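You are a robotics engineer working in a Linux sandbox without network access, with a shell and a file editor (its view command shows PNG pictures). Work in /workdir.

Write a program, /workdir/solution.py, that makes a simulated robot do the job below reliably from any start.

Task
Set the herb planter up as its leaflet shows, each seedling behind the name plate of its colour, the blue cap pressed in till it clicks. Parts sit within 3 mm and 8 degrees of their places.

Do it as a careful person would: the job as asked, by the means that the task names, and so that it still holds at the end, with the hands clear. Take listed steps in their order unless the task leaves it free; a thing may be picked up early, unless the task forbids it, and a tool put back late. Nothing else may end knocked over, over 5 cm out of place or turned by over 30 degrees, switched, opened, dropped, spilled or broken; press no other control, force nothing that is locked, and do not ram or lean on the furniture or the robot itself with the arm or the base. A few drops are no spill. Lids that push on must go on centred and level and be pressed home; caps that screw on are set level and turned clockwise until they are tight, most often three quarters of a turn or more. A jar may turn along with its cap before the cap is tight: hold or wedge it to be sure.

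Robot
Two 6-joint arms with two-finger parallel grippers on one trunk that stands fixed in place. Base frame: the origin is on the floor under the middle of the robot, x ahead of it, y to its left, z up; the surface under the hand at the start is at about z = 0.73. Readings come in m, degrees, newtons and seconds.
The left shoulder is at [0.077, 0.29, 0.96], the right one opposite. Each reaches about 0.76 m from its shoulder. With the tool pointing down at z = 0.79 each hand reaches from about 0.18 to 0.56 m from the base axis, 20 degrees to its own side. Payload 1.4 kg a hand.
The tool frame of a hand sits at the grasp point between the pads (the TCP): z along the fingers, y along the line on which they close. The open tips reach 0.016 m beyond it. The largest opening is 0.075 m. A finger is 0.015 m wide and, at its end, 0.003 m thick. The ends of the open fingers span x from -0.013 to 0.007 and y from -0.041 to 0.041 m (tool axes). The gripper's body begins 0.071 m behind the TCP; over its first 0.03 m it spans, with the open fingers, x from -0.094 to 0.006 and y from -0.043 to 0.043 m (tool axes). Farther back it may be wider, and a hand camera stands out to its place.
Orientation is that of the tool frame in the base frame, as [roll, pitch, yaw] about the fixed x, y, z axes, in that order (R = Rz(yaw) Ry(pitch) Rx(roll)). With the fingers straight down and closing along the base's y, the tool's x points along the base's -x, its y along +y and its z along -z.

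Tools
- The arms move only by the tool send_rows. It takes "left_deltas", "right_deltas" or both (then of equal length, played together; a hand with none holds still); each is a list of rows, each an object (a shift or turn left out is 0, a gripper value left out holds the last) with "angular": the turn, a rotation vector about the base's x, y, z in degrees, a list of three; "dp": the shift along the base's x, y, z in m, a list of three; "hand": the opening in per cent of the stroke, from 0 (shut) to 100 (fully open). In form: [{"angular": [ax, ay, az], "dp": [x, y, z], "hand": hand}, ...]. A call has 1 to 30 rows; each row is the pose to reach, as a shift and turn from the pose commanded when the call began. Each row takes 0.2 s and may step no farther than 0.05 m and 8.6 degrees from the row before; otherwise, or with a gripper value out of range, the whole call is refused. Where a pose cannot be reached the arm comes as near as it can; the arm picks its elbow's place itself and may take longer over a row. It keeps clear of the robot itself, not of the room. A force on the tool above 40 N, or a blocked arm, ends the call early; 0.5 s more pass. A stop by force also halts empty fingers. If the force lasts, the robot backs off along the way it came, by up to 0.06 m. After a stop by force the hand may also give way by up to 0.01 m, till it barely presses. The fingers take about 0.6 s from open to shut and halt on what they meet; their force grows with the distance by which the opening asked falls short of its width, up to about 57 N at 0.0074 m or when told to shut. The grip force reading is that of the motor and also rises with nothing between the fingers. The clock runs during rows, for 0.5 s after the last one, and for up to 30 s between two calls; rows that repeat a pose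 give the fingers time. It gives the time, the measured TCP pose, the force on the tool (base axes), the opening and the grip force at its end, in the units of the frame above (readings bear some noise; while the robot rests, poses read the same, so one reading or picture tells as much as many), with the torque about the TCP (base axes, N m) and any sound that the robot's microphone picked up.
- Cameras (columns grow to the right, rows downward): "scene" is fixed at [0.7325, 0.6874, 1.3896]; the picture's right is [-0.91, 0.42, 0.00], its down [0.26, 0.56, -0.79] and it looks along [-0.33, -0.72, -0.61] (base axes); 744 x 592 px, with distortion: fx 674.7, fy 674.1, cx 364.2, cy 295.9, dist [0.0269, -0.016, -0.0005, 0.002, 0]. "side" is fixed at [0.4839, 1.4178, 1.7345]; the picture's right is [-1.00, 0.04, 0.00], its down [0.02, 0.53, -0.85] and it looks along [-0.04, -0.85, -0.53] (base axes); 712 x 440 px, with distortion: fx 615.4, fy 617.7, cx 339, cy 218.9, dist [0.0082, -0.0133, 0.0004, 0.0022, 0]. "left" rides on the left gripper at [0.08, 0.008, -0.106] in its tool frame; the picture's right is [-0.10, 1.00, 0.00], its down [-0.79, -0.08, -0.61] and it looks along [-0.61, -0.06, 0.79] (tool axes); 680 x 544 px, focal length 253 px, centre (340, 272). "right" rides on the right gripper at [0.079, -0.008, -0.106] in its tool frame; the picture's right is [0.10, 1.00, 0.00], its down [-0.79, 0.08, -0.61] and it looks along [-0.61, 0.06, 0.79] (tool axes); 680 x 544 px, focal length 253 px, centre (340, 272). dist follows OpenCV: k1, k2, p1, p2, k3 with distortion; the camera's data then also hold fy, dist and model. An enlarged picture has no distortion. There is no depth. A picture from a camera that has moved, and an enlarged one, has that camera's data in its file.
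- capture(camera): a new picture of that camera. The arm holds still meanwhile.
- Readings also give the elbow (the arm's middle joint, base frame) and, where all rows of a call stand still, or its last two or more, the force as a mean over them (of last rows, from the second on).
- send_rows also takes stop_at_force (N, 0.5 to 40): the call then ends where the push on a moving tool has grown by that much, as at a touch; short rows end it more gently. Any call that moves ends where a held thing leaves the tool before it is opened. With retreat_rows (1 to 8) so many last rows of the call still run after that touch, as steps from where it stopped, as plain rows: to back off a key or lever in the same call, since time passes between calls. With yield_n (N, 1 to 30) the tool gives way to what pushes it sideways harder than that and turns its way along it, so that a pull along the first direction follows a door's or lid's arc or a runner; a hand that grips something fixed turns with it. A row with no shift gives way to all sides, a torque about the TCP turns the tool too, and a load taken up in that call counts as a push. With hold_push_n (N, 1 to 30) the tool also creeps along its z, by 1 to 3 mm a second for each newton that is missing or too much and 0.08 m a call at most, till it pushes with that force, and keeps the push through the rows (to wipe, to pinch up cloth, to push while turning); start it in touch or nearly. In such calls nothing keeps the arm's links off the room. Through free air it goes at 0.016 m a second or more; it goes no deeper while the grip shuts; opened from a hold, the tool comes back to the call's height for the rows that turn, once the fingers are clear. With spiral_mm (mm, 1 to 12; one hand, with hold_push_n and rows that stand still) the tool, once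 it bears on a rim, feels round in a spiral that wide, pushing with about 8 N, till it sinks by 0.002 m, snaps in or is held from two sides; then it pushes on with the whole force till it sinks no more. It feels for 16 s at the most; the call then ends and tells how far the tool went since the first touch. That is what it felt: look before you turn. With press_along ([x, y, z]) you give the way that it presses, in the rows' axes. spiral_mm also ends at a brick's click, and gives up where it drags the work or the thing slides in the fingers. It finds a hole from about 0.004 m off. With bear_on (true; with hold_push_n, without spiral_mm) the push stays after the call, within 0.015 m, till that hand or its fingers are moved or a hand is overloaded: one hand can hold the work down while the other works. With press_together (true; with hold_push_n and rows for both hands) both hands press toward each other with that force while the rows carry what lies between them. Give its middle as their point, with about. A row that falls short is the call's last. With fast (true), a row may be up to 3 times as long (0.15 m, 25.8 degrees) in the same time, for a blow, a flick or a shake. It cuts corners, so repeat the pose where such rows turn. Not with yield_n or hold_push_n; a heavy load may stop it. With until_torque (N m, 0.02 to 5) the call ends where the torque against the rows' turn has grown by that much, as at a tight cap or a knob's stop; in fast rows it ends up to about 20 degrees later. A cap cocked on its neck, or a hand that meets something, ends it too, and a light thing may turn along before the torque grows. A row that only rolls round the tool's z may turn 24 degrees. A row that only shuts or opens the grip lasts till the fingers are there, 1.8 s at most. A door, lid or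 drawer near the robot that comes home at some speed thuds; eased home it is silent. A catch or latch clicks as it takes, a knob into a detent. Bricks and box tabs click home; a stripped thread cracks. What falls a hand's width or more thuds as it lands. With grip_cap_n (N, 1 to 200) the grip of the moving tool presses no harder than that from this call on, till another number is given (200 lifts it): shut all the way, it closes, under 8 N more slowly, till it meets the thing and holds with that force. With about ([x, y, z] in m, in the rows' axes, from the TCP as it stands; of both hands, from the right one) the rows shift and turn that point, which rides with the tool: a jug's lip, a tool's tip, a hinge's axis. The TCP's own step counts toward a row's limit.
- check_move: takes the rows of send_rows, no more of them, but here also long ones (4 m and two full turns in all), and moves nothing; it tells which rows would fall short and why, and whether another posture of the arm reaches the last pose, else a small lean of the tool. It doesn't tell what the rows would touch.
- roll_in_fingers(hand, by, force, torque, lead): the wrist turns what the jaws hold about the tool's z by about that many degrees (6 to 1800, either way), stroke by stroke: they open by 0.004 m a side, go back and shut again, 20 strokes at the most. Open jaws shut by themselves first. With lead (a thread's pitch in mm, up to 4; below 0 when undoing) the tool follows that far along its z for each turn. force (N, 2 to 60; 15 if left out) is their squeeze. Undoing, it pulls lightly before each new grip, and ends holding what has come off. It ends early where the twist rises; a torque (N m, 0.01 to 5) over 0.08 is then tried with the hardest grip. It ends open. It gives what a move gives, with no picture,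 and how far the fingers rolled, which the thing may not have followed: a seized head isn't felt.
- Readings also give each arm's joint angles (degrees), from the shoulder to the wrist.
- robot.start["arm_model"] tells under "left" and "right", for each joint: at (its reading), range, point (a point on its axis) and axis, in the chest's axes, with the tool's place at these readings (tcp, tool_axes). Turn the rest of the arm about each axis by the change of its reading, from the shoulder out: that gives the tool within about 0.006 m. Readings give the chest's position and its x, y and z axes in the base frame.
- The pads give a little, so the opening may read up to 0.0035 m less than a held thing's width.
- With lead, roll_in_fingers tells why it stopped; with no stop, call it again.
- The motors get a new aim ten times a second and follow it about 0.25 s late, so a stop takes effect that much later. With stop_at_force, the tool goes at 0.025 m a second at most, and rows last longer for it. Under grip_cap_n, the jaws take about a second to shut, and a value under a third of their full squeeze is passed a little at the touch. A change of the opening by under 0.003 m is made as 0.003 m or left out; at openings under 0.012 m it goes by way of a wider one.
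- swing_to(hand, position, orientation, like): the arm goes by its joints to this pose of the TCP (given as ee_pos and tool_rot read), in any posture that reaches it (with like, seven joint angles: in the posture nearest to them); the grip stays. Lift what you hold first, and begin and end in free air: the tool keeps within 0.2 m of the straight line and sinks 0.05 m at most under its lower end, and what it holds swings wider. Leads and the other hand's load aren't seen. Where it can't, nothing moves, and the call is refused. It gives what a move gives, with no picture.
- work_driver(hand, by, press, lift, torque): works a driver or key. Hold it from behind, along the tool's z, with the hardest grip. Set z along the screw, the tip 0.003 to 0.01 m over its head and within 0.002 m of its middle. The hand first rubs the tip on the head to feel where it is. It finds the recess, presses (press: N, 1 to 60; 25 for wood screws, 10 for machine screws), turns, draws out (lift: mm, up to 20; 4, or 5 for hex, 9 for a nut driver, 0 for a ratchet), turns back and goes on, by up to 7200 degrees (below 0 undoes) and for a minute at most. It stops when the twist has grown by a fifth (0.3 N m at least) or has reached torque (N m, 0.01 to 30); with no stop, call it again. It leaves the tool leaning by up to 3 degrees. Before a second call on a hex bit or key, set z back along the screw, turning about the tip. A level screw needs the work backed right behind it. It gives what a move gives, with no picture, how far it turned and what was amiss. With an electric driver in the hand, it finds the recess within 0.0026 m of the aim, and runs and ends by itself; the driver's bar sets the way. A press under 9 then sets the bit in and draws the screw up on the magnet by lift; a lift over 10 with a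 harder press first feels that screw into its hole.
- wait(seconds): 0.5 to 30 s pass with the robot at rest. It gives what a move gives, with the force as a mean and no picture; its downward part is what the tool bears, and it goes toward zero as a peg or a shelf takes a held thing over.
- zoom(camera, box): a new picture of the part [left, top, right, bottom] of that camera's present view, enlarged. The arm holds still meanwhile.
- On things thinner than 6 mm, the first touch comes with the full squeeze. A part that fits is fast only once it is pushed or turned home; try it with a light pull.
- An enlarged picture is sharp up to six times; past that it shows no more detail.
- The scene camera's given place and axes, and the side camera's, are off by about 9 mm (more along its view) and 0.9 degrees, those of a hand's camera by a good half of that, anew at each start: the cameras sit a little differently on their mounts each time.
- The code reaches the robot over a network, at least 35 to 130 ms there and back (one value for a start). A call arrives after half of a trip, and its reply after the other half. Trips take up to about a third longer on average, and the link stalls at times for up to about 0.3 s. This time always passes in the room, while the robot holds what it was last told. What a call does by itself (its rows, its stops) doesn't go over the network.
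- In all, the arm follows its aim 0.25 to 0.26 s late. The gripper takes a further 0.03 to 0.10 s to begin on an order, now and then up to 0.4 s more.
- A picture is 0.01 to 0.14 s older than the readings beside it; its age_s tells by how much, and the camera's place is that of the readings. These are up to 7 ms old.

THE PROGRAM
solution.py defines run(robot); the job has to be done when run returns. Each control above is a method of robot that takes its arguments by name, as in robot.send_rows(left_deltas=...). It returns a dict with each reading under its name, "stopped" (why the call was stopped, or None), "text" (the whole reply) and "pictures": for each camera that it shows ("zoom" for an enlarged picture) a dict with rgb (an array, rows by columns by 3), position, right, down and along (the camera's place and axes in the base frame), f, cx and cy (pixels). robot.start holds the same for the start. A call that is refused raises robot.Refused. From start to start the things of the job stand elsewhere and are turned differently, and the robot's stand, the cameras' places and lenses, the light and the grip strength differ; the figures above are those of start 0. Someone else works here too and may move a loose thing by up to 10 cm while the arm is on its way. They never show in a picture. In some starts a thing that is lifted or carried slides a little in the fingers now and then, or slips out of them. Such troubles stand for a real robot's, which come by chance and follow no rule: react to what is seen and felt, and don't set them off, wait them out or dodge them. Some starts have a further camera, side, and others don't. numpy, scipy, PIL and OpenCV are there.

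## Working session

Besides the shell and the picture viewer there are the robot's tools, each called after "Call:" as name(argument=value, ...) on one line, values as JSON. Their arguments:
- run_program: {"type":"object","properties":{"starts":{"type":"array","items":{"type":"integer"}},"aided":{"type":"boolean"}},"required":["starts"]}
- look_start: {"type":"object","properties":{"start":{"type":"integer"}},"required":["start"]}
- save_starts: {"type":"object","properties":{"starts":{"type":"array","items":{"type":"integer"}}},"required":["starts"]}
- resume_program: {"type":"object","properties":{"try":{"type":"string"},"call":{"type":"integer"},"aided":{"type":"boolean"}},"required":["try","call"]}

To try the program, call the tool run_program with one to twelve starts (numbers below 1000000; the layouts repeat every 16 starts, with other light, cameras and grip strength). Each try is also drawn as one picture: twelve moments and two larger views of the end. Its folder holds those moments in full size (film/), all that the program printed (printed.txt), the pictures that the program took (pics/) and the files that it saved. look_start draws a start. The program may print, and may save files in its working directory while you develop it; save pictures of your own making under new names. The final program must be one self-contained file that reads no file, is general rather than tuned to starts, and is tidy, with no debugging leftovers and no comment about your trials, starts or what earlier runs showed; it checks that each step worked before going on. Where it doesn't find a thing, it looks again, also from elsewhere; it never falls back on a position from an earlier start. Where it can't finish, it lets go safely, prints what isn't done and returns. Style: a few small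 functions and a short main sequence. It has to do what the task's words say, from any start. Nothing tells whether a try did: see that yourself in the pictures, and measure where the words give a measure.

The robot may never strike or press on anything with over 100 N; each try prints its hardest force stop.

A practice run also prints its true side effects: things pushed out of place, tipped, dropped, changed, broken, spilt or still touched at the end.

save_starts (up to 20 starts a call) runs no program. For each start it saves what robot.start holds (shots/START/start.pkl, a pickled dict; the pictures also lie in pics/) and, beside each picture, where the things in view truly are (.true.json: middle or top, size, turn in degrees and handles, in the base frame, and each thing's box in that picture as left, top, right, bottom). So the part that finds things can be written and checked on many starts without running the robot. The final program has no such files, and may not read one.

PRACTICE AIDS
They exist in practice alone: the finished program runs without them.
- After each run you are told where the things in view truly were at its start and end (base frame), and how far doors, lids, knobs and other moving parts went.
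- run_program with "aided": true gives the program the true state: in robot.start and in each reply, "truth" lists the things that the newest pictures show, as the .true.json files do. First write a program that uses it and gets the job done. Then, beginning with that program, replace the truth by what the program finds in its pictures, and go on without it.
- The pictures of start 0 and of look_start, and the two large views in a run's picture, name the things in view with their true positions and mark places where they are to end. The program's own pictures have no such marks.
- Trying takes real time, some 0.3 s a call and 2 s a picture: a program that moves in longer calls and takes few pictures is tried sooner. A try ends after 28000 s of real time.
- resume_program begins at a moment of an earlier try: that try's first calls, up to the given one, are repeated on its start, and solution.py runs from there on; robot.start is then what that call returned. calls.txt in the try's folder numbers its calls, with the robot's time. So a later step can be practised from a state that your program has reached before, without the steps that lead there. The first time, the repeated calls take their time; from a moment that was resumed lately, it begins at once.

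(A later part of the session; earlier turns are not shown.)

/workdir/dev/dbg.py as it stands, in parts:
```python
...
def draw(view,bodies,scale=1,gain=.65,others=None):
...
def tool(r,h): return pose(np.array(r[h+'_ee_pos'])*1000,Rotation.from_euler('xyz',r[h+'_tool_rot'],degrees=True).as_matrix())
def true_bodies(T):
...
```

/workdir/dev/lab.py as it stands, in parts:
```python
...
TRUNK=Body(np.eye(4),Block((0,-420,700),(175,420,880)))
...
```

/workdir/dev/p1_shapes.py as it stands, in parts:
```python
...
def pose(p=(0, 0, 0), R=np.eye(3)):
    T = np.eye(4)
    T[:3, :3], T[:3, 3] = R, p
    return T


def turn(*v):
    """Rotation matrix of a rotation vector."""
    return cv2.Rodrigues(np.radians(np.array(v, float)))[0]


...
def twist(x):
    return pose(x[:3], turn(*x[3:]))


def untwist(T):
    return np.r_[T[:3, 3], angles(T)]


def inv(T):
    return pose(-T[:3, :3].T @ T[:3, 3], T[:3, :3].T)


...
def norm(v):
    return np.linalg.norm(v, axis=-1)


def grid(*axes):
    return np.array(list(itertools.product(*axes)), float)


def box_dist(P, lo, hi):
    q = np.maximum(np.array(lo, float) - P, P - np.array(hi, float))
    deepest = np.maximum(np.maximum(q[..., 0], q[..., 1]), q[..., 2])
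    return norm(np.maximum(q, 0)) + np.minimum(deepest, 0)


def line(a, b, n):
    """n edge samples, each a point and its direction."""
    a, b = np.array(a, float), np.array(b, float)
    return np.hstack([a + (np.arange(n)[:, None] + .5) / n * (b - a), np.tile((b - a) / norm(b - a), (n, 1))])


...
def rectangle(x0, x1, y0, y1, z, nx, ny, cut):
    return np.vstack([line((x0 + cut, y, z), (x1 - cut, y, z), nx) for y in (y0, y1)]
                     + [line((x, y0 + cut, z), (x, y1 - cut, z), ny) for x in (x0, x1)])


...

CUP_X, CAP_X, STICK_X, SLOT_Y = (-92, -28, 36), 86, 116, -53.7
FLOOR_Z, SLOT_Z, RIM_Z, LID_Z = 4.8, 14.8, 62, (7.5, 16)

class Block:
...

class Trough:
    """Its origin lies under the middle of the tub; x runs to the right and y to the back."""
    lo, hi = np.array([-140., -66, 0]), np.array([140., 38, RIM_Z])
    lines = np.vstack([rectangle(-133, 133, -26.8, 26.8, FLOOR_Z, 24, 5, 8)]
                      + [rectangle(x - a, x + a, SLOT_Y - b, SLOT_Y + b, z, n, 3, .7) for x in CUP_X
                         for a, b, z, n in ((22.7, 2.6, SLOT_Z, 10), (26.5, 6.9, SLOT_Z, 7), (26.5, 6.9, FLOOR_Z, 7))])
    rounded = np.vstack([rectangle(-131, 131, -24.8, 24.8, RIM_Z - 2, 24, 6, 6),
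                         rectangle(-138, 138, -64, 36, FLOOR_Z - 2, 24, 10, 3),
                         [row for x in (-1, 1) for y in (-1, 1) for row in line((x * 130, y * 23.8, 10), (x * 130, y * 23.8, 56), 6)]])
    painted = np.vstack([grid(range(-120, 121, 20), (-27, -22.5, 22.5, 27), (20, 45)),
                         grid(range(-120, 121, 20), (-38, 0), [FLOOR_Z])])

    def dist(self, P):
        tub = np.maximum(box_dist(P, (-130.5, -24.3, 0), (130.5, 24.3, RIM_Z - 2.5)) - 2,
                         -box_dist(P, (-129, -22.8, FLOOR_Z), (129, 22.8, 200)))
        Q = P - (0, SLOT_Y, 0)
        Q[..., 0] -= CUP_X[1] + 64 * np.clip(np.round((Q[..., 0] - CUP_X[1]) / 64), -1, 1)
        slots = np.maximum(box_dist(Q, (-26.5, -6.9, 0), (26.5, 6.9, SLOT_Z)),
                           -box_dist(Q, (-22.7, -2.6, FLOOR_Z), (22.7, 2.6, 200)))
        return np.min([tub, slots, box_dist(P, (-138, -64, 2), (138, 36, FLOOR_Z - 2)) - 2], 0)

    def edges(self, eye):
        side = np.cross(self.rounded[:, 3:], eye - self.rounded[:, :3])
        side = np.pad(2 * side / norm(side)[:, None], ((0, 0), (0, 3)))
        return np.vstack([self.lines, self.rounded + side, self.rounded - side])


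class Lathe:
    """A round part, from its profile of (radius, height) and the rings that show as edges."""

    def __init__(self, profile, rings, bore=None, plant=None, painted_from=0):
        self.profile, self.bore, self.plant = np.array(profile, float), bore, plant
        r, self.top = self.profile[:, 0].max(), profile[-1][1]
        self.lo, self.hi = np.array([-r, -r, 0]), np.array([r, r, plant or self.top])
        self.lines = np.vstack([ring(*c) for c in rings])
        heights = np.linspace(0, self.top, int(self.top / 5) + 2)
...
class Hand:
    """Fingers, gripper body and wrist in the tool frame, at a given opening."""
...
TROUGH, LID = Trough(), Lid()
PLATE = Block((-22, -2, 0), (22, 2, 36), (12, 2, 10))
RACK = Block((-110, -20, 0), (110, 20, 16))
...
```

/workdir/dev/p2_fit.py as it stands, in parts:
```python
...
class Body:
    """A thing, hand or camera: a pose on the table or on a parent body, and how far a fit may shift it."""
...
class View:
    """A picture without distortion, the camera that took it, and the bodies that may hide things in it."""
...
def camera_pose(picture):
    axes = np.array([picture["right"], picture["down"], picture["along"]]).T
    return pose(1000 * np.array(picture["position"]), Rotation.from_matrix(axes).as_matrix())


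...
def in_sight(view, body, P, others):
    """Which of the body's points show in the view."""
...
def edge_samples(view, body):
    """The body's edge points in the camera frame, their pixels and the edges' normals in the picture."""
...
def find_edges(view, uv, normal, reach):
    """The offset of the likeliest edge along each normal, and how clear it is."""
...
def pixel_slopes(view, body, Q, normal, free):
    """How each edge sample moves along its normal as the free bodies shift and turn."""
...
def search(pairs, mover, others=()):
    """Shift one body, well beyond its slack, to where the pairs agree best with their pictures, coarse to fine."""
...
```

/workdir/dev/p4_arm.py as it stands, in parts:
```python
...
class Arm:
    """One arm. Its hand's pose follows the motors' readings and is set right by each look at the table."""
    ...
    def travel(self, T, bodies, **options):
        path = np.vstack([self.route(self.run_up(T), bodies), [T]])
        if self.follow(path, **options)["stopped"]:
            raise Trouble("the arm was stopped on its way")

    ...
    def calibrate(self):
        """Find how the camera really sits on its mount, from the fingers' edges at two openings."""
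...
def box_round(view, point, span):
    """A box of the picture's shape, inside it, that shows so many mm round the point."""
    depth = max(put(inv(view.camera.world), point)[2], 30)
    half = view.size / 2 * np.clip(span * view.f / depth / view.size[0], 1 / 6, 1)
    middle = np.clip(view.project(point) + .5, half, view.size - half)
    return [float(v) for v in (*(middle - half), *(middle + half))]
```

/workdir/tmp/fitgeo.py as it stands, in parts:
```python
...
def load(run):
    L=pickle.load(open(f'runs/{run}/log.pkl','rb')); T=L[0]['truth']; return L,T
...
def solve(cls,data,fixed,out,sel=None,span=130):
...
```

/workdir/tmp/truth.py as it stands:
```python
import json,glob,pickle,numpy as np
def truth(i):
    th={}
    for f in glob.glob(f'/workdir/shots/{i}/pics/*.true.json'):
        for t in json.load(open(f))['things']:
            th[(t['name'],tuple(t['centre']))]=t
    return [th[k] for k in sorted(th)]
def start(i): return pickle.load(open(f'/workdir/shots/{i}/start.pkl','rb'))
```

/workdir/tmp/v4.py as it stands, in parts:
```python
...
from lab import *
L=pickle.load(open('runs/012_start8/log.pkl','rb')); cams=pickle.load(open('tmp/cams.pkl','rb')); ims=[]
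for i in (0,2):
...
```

View /workdir/tmp/a.png

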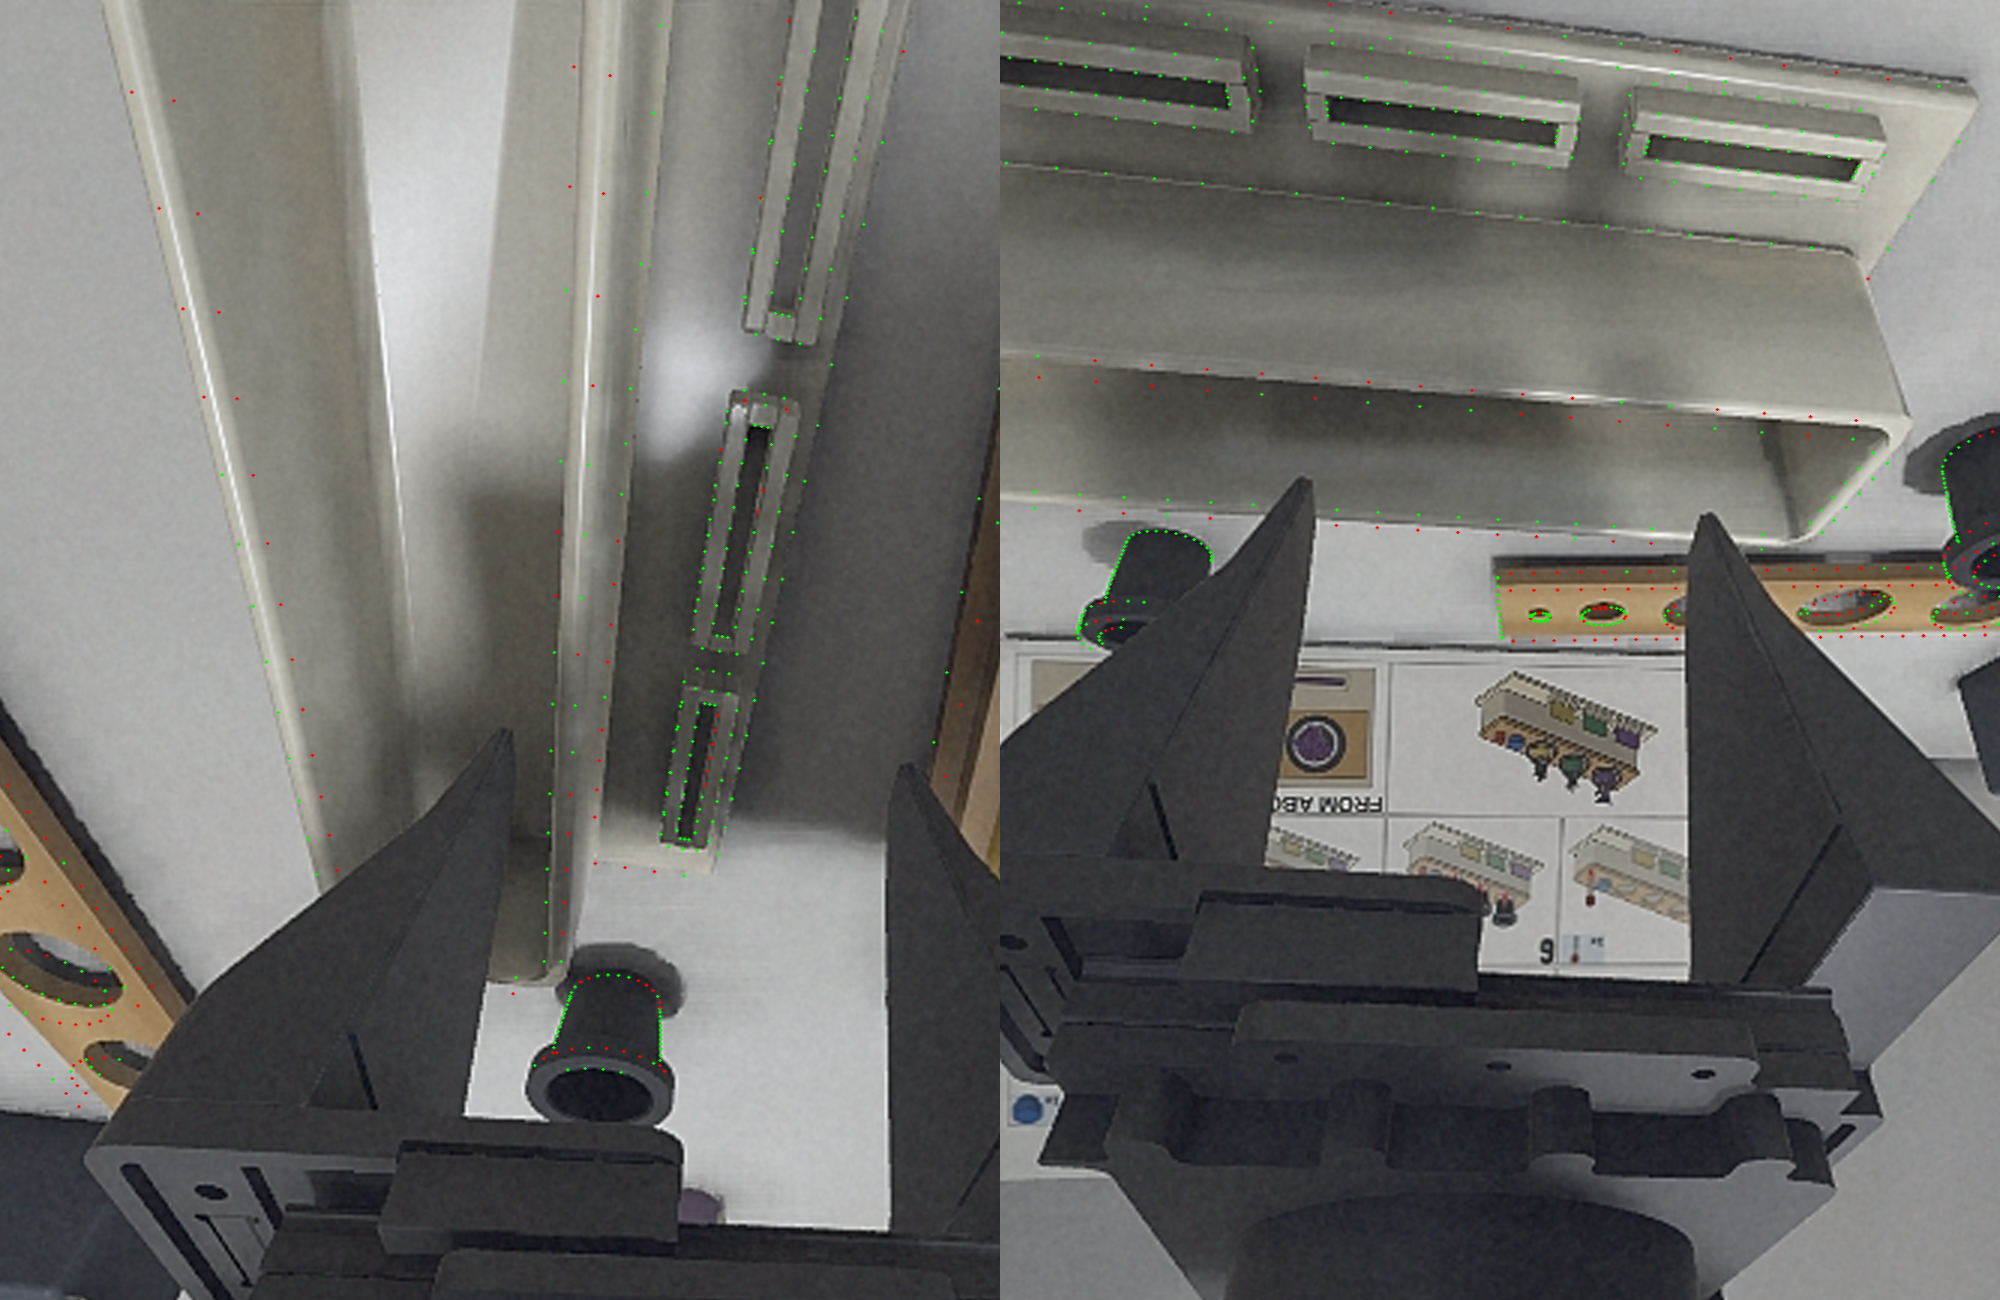

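```bash
cd /workdir; cat > tmp/ba.py <<'E'
import sys,pickle; sys.path.insert(0,'dev')
from lab import *
from truth import truth
np.set_printoptions(precision=2)
P0=dict(pitch=65.,mid=-28.,sy=SLOT_Y,sz=SLOT_Z,ia=23.1,ib=2.57,oa=26.9,ob=7.0,floor=FLOOR_Z,wx=131.,wy=24.8,rim=62.,rr=2.,bx=140.,b0=-66.,b1=38.,br=2.,fx=133.,fy=26.8)
class PT(Trough):
    def __init__(s,p): s.p=p
    def edges(s,eye):
        p=s.p; xs=[p['mid']+k*p['pitch'] for k in (-1,0,1)]; y=p['sy']
        sharp=[rectangle(x+t*p['ia'],x+t*p['oa'],y-p['ib'],y+p['ib'],p['sz'],2,5,0) for x in xs for t in (-1,1)]
        sharp+=[rectangle(-p['fx'],p['fx'],-p['fy'],p['fy'],p['floor'],24,5,8)]+[rectangle(x-p['oa'],x+p['oa'],y-p['ob'],y+p['ob'],p['floor'],7,3,.7) for x in xs]
        out=sharp
        for r,E in ((p['rr'],rectangle(-p['wx'],p['wx'],-p['wy'],p['wy'],p['rim']-p['rr'],24,8,6)),(p['br'],rectangle(-p['bx']+p['br'],p['bx']-p['br'],p['b0']+p['br'],p['b1']-p['br'],p['floor']-p['br'],24,12,3)),
                    (.8,np.vstack([line((x-21,y+t*b,p['sz']-.8),(x+21,y+t*b,p['sz']-.8),8) for x in xs for t in (-1,1) for b in (p['ib']+.8,p['ob']-.8)]))):
            side=np.cross(E[:,3:],eye-E[:,:3]); side=np.pad(r*side/norm(side)[:,None],((0,0),(0,3))); out+=[E+side,E-side]
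        return np.vstack(out)
    def dist(s,P): return TROUGH.dist(P)+.3
L=pickle.load(open('runs/012_start8/log.pkl','rb')); cams0=pickle.load(open('tmp/cams.pkl','rb'))
B=[b for b in dbg.true_bodies(truth(8)) if b.shape is not RACK]; tr=[b for b in B if b.shape is TROUGH][0]
for b in B: b.slack=np.array([.4,.4,0,0,0,0 if isinstance(b.shape,Lathe) else .4])
tr.slack[:]=0
p=dict(P0); tr.shape=PT(p); pairs=[]; cams=[]
for i,e in enumerate(L[:5]):
    hand=Body(tr.T@cams0[i]@inv(inv(e['hands'][1])@e['cam']),Hand(75),slack=(5,5,5,1.5,1.5,1.5)); cam=Body(inv(e['hands'][1])@e['cam'],parent=hand)
    vs=[View(v,cam,[hand]) for v in e['views']]
    search([(vs[0],b) for b in B if b is not tr]+[(v,tr) for v in vs[:1]],hand,B)
    pairs+=[(vs[0],b) for b in B]+[(v,tr) for v in vs[1:]]; cams.append(hand)
free=cams+[b for b in B if b.slack.any()]; origin=[b.T for b in free]; keys=list(p)
st=np.r_[np.maximum(np.ravel([b.slack for b in free]),1e-4)**-2.,np.ones(len(keys))/1.5**2]
for reach in (5,4,4,3,3,3,2,2,2):
    Js,offs,ws=[],[],[]
    for v,b in pairs:
        P,Q,uv,n=edge_samples(v,b); k=in_sight(v,b,P,B)
        if not k.any(): continue
        zoomf=2 if v.f>300 else 1
        off,w=find_edges(v,uv[k],n[k],reach*zoomf); J=pixel_slopes(v,b,Q[k],n[k],free); Jp=np.zeros((k.sum(),len(keys)))
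        if b is tr:
            for j,key in enumerate(keys):
                p[key]+=.05; Jp[:,j]=((edge_samples(v,b)[2]-uv)*n).sum(1)[k]/.05; p[key]-=.05
        Js.append(np.c_[J,Jp]/zoomf); offs.append(off/zoomf); ws.append(w)
    J,off,clear=np.vstack(Js),np.concatenate(offs),np.concatenate(ws)
    x=np.r_[np.ravel([untwist(inv(T)@b.T) for T,b in zip(origin,free)]),[p[k]-P0[k] for k in keys]]; dx=np.zeros(len(x))
    for sh in (2,2.4,2.8,3.2,3.6):
        w=clear/(1+((off-J@dx)*sh/reach)**2)**2; dx=np.linalg.solve(J.T@(J*w[:,None])+np.diag(st),J.T@(w*off)-st*x)
    for b,s_ in zip(free,dx[:-len(keys)].reshape(-1,6)): b.T=b.T@twist(s_)
    for k,d in zip(keys,dx[-len(keys):]): p[k]+=d
    print(reach,round(np.mean((abs(off)<1.2)*clear),3),{k:round(float(v),2) for k,v in p.items()} if reach in(5,2) else '')
print([ (b.name,untwist(inv(T)@b.T)[[0,1,5]]) for T,b in zip(origin[5:],free[5:])])
pickle.dump([inv(tr.T)@h.T for h in cams],open('tmp/hands.pkl','wb'))
V=list({id(v):v for v,b in pairs}.values())
cv2.imwrite('tmp/a.png',np.hstack([dbg.draw(V[0],B,3,gain=.8)[:1300,300:1300],dbg.draw(V[6],B,3,gain=.8)[250:1550,500:1500]]))
E
python tmp/ba.py
```

```text
5 0.553 {'pitch': 64.48, 'mid': -27.86, 'sy': -53.81, 'sz': 15.03, 'ia': 22.88, 'ib': 2.6, 'oa': 26.71, 'ob': 6.91, 'floor': 5.09, 'wx': 132.24, 'wy': 25.12, 'rim': 61.76, 'rr': 1.82, 'bx': 140.28, 'b0': -65.84, 'b1': 38.0, 'br': 2.09, 'fx': 133.0, 'fy': 26.84}
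4 0.619 
4 0.627 
3 0.659 
3 0.669 
3 0.671 
2 0.696 {'pitch': 64.43, 'mid': -28.12, 'sy': -53.09, 'sz': 14.63, 'ia': 22.82, 'ib': 2.44, 'oa': 26.74, 'ob': 7.16, 'floor': 6.07, 'wx': 132.76, 'wy': 24.85, 'rim': 60.99, 'rr': 2.16, 'bx': 139.64, 'b0': -66.25, 'b1': 38.0, 'br': 2.15, 'fx': 133.0, 'fy': 27.01}
2 0.692 {'pitch': 64.4, 'mid': -28.12, 'sy': -53.08, 'sz': 14.72, 'ia': 22.82, 'ib': 2.41, 'oa': 26.73, 'ob': 7.22, 'floor': 6.15, 'wx': 132.82, 'wy': 24.84, 'rim': 60.95, 'rr': 2.22, 'bx': 139.62, 'b0': -66.32, 'b1': 38.0, 'br': 2.17, 'fx': 133.0, 'fy': 26.98}
2 0.698 {'pitch': 64.41, 'mid': -28.14, 'sy': -53.07, 'sz': 14.76, 'ia': 22.82, 'ib': 2.4, 'oa': 26.73, 'ob': 7.26, 'floor': 6.25, 'wx': 132.87, 'wy': 24.86, 'rim': 60.93, 'rr': 2.25, 'bx': 139.57, 'b0': -66.35, 'b1': 38.0, 'br': 2.17, 'fx': 133.0, 'fy': 26.99}
[('basil name plate', array([0.23, 0.01, 0.05])), ('basil seedling', array([0., 0., 0.])), ('chives name plate', array([0.02, 0.29, 0.26])), ('chives seedling', array([-0.54,  0.16,  0.  ])), ('dipstick', array([0.04, 0.03, 0.  ])), ('filler cap', array([0., 0., 0.])), ('growing cup', array([-0.14, -0.13,  0.  ])), ('growing cup', array([0.4 , 0.04, 0.  ])), ('growing cup', array([-0.32, -0.08,  0.  ])), ('planter lid', array([ 0.19,  0.16, -0.08])), ('plum jar', array([ 0.06, -0.52,  0.  ])), ('thyme name plate', array([-0.38, -0.47,  0.17])), ('thyme seedling', array([0., 0., 0.]))]
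```

```bash
cd /workdir; python - <<'E'
s=open('dev/p1_shapes.py').read()
s=s.replace("FLOOR_Z, SLOT_Z, RIM_Z, LID_Z = 4.8, 14.8, 62,","FLOOR_Z, SLOT_Z, RIM_Z, LID_Z = 6, 18, 62,")
open('dev/p1_shapes.py','w').write(s)
s=open('tmp/ba.py').read()
s=s.replace("pitch=65.","pitch=64.").replace("ia=23.1,ib=2.57,oa=26.9","ia=22.75,ib=2.5,oa=26.5").replace("wx=131.","wx=133.").replace("fx=133.","fx=135.").replace("wy=24.8","wy=25.").replace("fy=26.8","fy=27.").replace("sy=SLOT_Y","sy=float(sys.argv[1])").replace("sz=SLOT_Z","sz=float(sys.argv[2])")
s=s.replace("for reach in (5,4,4,3,3,3,2,2,2)","for reach in (5,5,4,4,3,3,3,2,2,2)").replace("if reach in(5,2) else ''","if reach in(2,) else ''")
open('tmp/ba.py','w').write(s)
E
python tmp/ba.py -53.7 18 | tail -2 | head -1; python tmp/ba.py -53 16.5 | tail -2 | head -1;  python tmp/ba.py -52 18 | tail -2 | head -1
```

```text
2 0.765 {'pitch': 63.83, 'mid': -27.83, 'sy': -54.24, 'sz': 18.62, 'ia': 22.66, 'ib': 2.58, 'oa': 26.48, 'ob': 6.88, 'floor': 8.94, 'wx': 132.29, 'wy': 25.84, 'rim': 62.9, 'rr': 1.44, 'bx': 138.18, 'b0': -66.06, 'b1': 38.0, 'br': 1.35, 'fx': 135.0, 'fy': 27.99}
2 0.76 {'pitch': 64.37, 'mid': -28.18, 'sy': -53.58, 'sz': 17.37, 'ia': 22.86, 'ib': 2.59, 'oa': 26.7, 'ob': 6.89, 'floor': 7.55, 'wx': 133.97, 'wy': 25.24, 'rim': 61.02, 'rr': 2.13, 'bx': 139.5, 'b0': -66.61, 'b1': 38.0, 'br': 1.83, 'fx': 135.0, 'fy': 27.28}
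2 0.727 {'pitch': 63.8, 'mid': -27.81, 'sy': -53.0, 'sz': 18.76, 'ia': 22.64, 'ib': 2.15, 'oa': 26.46, 'ob': 6.95, 'floor': 8.81, 'wx': 132.53, 'wy': 26.36, 'rim': 62.84, 'rr': 1.2, 'bx': 138.27, 'b0': -65.7, 'b1': 38.0, 'br': 1.26, 'fx': 135.0, 'fy': 27.93}
```

```bash
cd /workdir; python - <<'E'
s=open('dev/p1_shapes.py').read()
s=s.replace("FLOOR_Z, SLOT_Z, RIM_Z, LID_Z = 6, 18, 62,","FLOOR_Z, SLOT_Z, RIM_Z, LID_Z = 8, 18, 62,")
open('dev/p1_shapes.py','w').write(s)
s=open('tmp/ba.py').read()
s=s.replace("free=cams+[b for b in B if b.slack.any()];","""SC={id(v):B for v,b in pairs}; extra=[]; TR=[tr]
for run,lay in (('007_start15',15),('007_start23',7)):
    B2=[b for b in dbg.true_bodies(truth(lay)) if b.shape is not RACK]; t2=[b for b in B2 if b.shape is TROUGH][0]; t2.shape=tr.shape; TR.append(t2)
    for b in B2: b.slack=np.array([.4,.4,0,0,0,0 if isinstance(b.shape,Lathe) else .4])
    t2.slack[:]=0; extra+=[b for b in B2 if b.slack.any()]
    for e in [e for e in pickle.load(open(f'runs/{run}/log.pkl','rb')) if e['box'] is None and e['cam'] in('left','right')][::4]:
        T=dbg.tool(e['read'],e['cam']); hand=Body(T,Hand(75),slack=(7,7,7,2.5,2.5,2.5)); v=View(e['pic'],Body(inv(T)@camera_pose(e['pic']),parent=hand),[hand])
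        search([(v,b) for b in B2],hand,B2); q=fit([(v,b) for b in B2],B2,(4,3,2),[hand])
        if sum(n*s for n,s in q)/sum(n for n,s in q)>.6: pairs+=[(v,b) for b in B2]; cams.append(hand); SC[id(v)]=B2
print(len(cams))
free=cams+[b for b in B if b.slack.any()]+extra;""")
s=s.replace("k=in_sight(v,b,P,B)","k=in_sight(v,b,P,SC[id(v)])").replace("if b is tr:\n            for","if b in TR:\n            for")
s=s.replace("np.ones(len(keys))/1.5**2]","[1e4 if k in sys.argv[3:] else .5 for k in keys]]")
s=s.replace("print([ (b.name","#")
open('tmp/ba.py','w').write(s)
E
python tmp/ba.py -54 18 | tail -1; python tmp/ba.py -54 18 pitch mid sz floor rim bx b0 b1| tail -1
```

```text
2 0.775 {'pitch': 64.05, 'mid': -28.0, 'sy': -54.04, 'sz': 17.91, 'ia': 22.6, 'ib': 2.58, 'oa': 26.58, 'ob': 6.86, 'floor': 8.15, 'wx': 132.83, 'wy': 26.41, 'rim': 62.39, 'rr': 1.76, 'bx': 139.18, 'b0': -65.8, 'b1': 38.44, 'br': 1.58, 'fx': 135.39, 'fy': 27.77}
2 0.771 {'pitch': 64.0, 'mid': -28.0, 'sy': -54.34, 'sz': 18.0, 'ia': 22.6, 'ib': 2.58, 'oa': 26.56, 'ob': 6.81, 'floor': 8.0, 'wx': 132.98, 'wy': 26.39, 'rim': 62.0, 'rr': 1.78, 'bx': 140.0, 'b0': -66.0, 'b1': 38.0, 'br': 1.6, 'fx': 135.38, 'fy': 27.94}
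```

```bash
cd /workdir
python - <<'E'
s=open('/workdir/dev/p1_shapes.py').read()
s=s.replace("(-92, -28, 36), 86, 116, -53.7","(-92, -28, 36), 86, 116, -54")
a=s.index('class Trough:'); b=s.index('class Lathe:')
s=s[:a]+'''class Trough:
    """Its origin lies under the middle of the tub; x runs to the right and y to the back."""
    lo, hi = np.array([-140., -66, 0]), np.array([140., 38, RIM_Z])
    sharp = np.vstack([rectangle(-135, 135, -28, 28, FLOOR_Z, 20, 6, 6)]
                      + [rectangle(x - 26.6, x + 26.6, SLOT_Y - 6.8, SLOT_Y + 6.8, FLOOR_Z, 5, 3, .7) for x in CUP_X]
                      + [rectangle(x + s * 22.6, x + s * 26.6, SLOT_Y - 2.6, SLOT_Y + 2.6, SLOT_Z, 1, 4, 0)
                         for x in CUP_X for s in (-1, 1)])
    rounded = [(1.8, rectangle(-133, 133, -26.3, 26.3, RIM_Z - 1.8, 22, 10, 5)),
               (1.6, rectangle(-138.2, 138.2, -64.4, 36.5, FLOOR_Z - 1.6, 20, 12, 3)),
               (2, np.vstack([line((x, y, 12), (x, y, 57), 6) for x in (-132.3, 132.3) for y in (-25.5, 25.5)])),
               (.8, np.vstack([line((x - 21, SLOT_Y + y, SLOT_Z - .8), (x + 21, SLOT_Y + y, SLOT_Z - .8), 6)
                               for x in CUP_X for y in (-6, -3.4, 3.4, 6)]))]
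    painted = np.vstack([grid(range(-120, 121, 20), (-28, -24.5, 24.5, 28), (25, 48)),
                         grid(range(-120, 121, 20), (-38, 0), [FLOOR_Z])])

    def dist(self, P):
        tub = np.maximum(box_dist(P, (-132.8, -25.8, 0), (132.8, 25.8, RIM_Z - 2.3)) - 2,
                         -box_dist(P, (-131.5, -24.8, FLOOR_Z), (131.5, 24.8, 200)))
        Q = P - (0, SLOT_Y, 0)
        Q[..., 0] -= CUP_X[1] + 64 * np.clip(np.round((Q[..., 0] - CUP_X[1]) / 64), -1, 1)
        slots = np.maximum(box_dist(Q, (-26.6, -6.6, 0), (26.6, 6.6, SLOT_Z - .2)),
                           -box_dist(Q, (-22.6, -2.7, FLOOR_Z), (22.6, 2.7, 200)))
        return np.min([tub, slots, box_dist(P, (-138, -64, 2), (138, 36, FLOOR_Z - 2)) - 2], 0)

    def edges(self, eye):
        found = [self.sharp]
        for radius, cores in self.rounded:
            side = np.cross(cores[:, 3:], eye - cores[:, :3])
            side = np.pad(radius * side / norm(side)[:, None], ((0, 0), (0, 3)))
            found += [cores + side, cores - side]
        return np.vstack(found)


'''+s[b:]
s=s.replace("PLATE = Block((-22, -2, 0), (22, 2, 36), (12, 2, 10))","PLATE = Block((-22, -2, 0), (22, 2, 36), (10, 4, 8))")
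open('/workdir/dev/p1_shapes.py','w').write(s)
E
cat > dev/exp.py <<'E'
from lab import *
def run(robot):
    arms=[Arm(robot,s,[]) for s in ('left','right')]; log=[]
    for a in arms: a.calibrate()
    def grab(tag,arm):
        for box in (None,[0.,0.,340.,272.],[340.,0.,680.,272.]):
            r=robot.zoom(camera=arm.side,box=box) if box else robot.capture(camera=arm.side)
            log.append(dict(tag=tag,cam=arm.side,box=box,pic=r['pictures']['zoom' if box else arm.side],hand=arm.hand.T.copy(),mount=arm.camera.T.copy()))
    for a,s in zip(arms,(1,-1)):
        a.travel(pose((320,s*320,1020),turn(0,0,-s*52)@turn(0,180-25,0)),[TRUNK])
    for a in arms: grab('park',a)
    for cam in ('scene','side'):
        if cam not in robot.start['pictures']: continue
        p=robot.capture(camera=cam)['pictures'][cam]; log.append(dict(tag='park',cam=cam,box=None,pic=p))
        box=box_round(View(p),np.array([480,0,750.]),900)
        log.append(dict(tag='park',cam=cam,box=box,pic=robot.zoom(camera=cam,box=box)['pictures']['zoom']))
    pickle.dump(log,open('log.pkl','wb'))
E
```

```text
(no output)
```

Call:
run_program(starts=[16,17])

```text
start 16: the program ran to its end; ended at 12 s after 20 calls; force stops 0; side effects: none; picture: runs/013_start16/film.png
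truly, at the start (base frame, m): planter lid middle [0.541, -0.115, 0.738], turned 41.0 degrees; growing cup middle [0.648, 0.197, 0.752], turned 88.0 degrees; basil seedling middle [0.34, -0.168, 0.772], turned 163.0 degrees; basil name plate middle [0.321, 0.049, 0.754], turned -138.0 degrees; growing cup middle [0.548, 0.158, 0.752], turned -19.0 degrees; chives seedling middle [0.415, -0.271, 0.772], turned -166.0 degrees; chives name plate middle [0.432, 0.15, 0.754], turned -138.0 degrees; growing cup middle [0.712, 0.023, 0.752], turned 175.0 degrees; thyme seedling middle [0.284, -0.136, 0.772], turned -150.0 degrees; thyme name plate middle [0.376, 0.1, 0.754], turned -138.0 degrees; dipstick middle [0.282, -0.018, 0.77], turned -126.0 degrees; filler cap middle [0.217, -0.115, 0.74], turned 85.0 degrees; label rack middle [0.376, 0.1, 0.738], turned -138.0 degrees; dipstick block middle [0.282, -0.018, 0.744], turned -126.0 degrees; planter trough middle [0.464, -0.026, 0.761], turned -135.0 degrees; wooden tray middle [0.17, -0.339, 0.747], turned -135.0 degrees
truly, at the end (base frame, m): planter lid middle [0.541, -0.115, 0.738], turned 41.0 degrees; growing cup middle [0.648, 0.197, 0.752], turned 88.0 degrees; basil seedling middle [0.34, -0.168, 0.772], turned 163.0 degrees; basil name plate middle [0.321, 0.049, 0.754], turned -138.0 degrees; growing cup middle [0.548, 0.158, 0.752], turned -19.0 degrees; chives seedling middle [0.415, -0.271, 0.772], turned -166.0 degrees; chives name plate middle [0.432, 0.15, 0.754], turned -138.0 degrees; growing cup middle [0.712, 0.023, 0.752], turned 175.0 degrees; thyme seedling middle [0.284, -0.136, 0.772], turned -150.0 degrees; thyme name plate middle [0.376, 0.1, 0.754], turned -138.0 degrees; dipstick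 middle [0.282, -0.018, 0.77], turned -126.0 degrees; filler cap middle [0.217, -0.115, 0.74], turned 85.0 degrees; wooden tray middle [0.17, -0.339, 0.747], turned -135.0 degrees; label rack middle [0.376, 0.1, 0.738], turned -138.0 degrees; dipstick block middle [0.282, -0.018, 0.744], turned -126.0 degrees; planter trough middle [0.464, -0.026, 0.761], turned -135.0 degrees

start 17: the program ran to its end; ended at 12 s after 20 calls; force stops 0; side effects: none; picture: runs/013_start17/film.png
truly, at the start (base frame, m): planter lid middle [0.686, 0.042, 0.738], turned 134.0 degrees; growing cup middle [0.226, 0.096, 0.752], turned -73.0 degrees; basil seedling middle [0.63, -0.11, 0.772], turned -76.0 degrees; basil name plate middle [0.4, -0.103, 0.754], turned -57.0 degrees; growing cup middle [0.303, 0.157, 0.752], turned -87.0 degrees; chives seedling middle [0.722, -0.089, 0.772], turned -65.0 degrees; chives name plate middle [0.319, 0.024, 0.754], turned -57.0 degrees; growing cup middle [0.461, 0.215, 0.752], turned -85.0 degrees; thyme seedling middle [0.57, -0.162, 0.772], turned -67.0 degrees; thyme name plate middle [0.36, -0.04, 0.754], turned -57.0 degrees; dipstick middle [0.497, -0.14, 0.77], turned -22.0 degrees; filler cap middle [0.512, -0.232, 0.74], turned -10.0 degrees; dipstick block middle [0.497, -0.14, 0.744], turned -22.0 degrees; label rack middle [0.36, -0.04, 0.738], turned -57.0 degrees; plum jar middle [0.152, 0.23, 0.753], turned -63.0 degrees; lemon jar middle [0.212, 0.29, 0.753], turned -45.0 degrees
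truly, at the end (base frame, m): planter lid middle [0.686, 0.042, 0.738], turned 134.0 degrees; growing cup middle [0.226, 0.096, 0.752], turned -73.0 degrees; basil seedling middle [0.63, -0.11, 0.772], turned -76.0 degrees; basil name plate middle [0.4, -0.103, 0.754], turned -57.0 degrees; growing cup middle [0.303, 0.157, 0.752], turned -87.0 degrees; chives seedling middle [0.722, -0.089, 0.772], turned -65.0 degrees; chives name plate middle [0.319, 0.024, 0.754], turned -57.0 degrees; growing cup middle [0.461, 0.215, 0.752], turned -85.0 degrees; thyme seedling middle [0.57, -0.162, 0.772], turned -67.0 degrees; thyme name plate middle [0.36, -0.04, 0.754], turned -57.0 degrees; dipstick middle [0.497, -0.14, 0.77], turned -22.0 degrees; filler cap middle [0.512, -0.232, 0.74], turned -10.0 degrees; address label middle [0.332, 0.46, 0.805], turned -45.0 degrees; fig jar middle [0.272, 0.35, 0.753], turned -27.0 degrees; lemon jar middle [0.212, 0.29, 0.753], turned -45.0 degrees; lime jar middle [0.212, 0.41, 0.753], turned -36.0 degrees
```

```bash
cd /workdir; cat > tmp/v5.py <<'E'
import pickle,cv2,numpy as np,sys
rows=[]
for r in sys.argv[1:]:
    L=pickle.load(open(f'runs/{r}/log.pkl','rb'))
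    rows.append(np.hstack([cv2.resize(e['pic']['rgb'][:,:,::-1],(600,480)) for e in L if e['box'] is None and e['cam']!='side']))
cv2.imwrite('tmp/a.png',np.vstack(rows))
E
python tmp/v5.py 013_start16 013_start17
```

```text
(no output)
```

View /workdir/tmp/a.png

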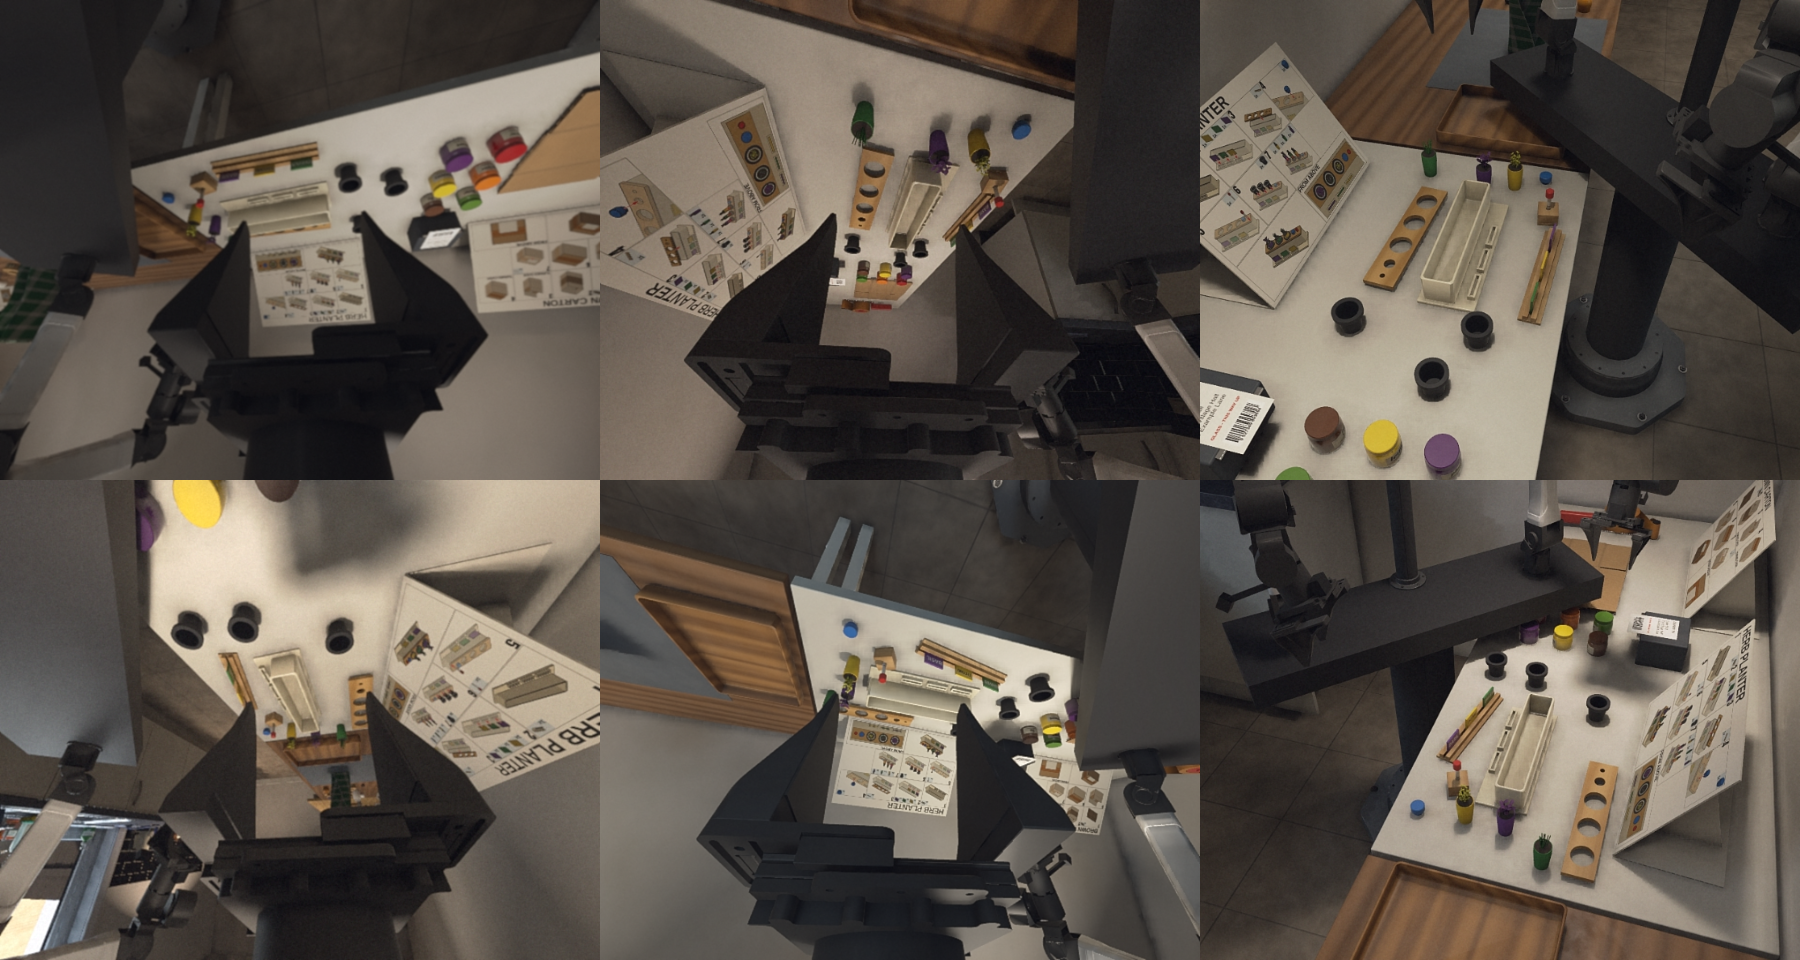

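```bash
cd /workdir; cat > dev/exp.py <<'E'
from lab import *
def run(robot):
    arms=[Arm(robot,s,[]) for s in ('left','right')]; log=[]
    for a in arms: a.calibrate()
    for a,s in zip(arms,(1,-1)):
        a.travel(pose((345,s*290,1030),turn(0,0,-s*45)@turn(0,180-36,0)),[TRUNK])
    for cam in ('scene','side','left','right'):
        if cam not in robot.start['pictures']: continue
        a=([a for a in arms if a.side==cam]+[None])[0]; extra=dict(hand=a.hand.T.copy(),mount=a.camera.T.copy()) if a else {}
        p=robot.capture(camera=cam)['pictures'][cam]; log.append(dict(cam=cam,box=None,pic=p,**extra))
        box=box_round(View(p),np.array([470,0,750.]),750)
        log.append(dict(cam=cam,box=box,pic=robot.zoom(camera=cam,box=box)['pictures']['zoom'],**extra))
    pickle.dump(log,open('log.pkl','wb'))
E
```

```text
(no output)
```

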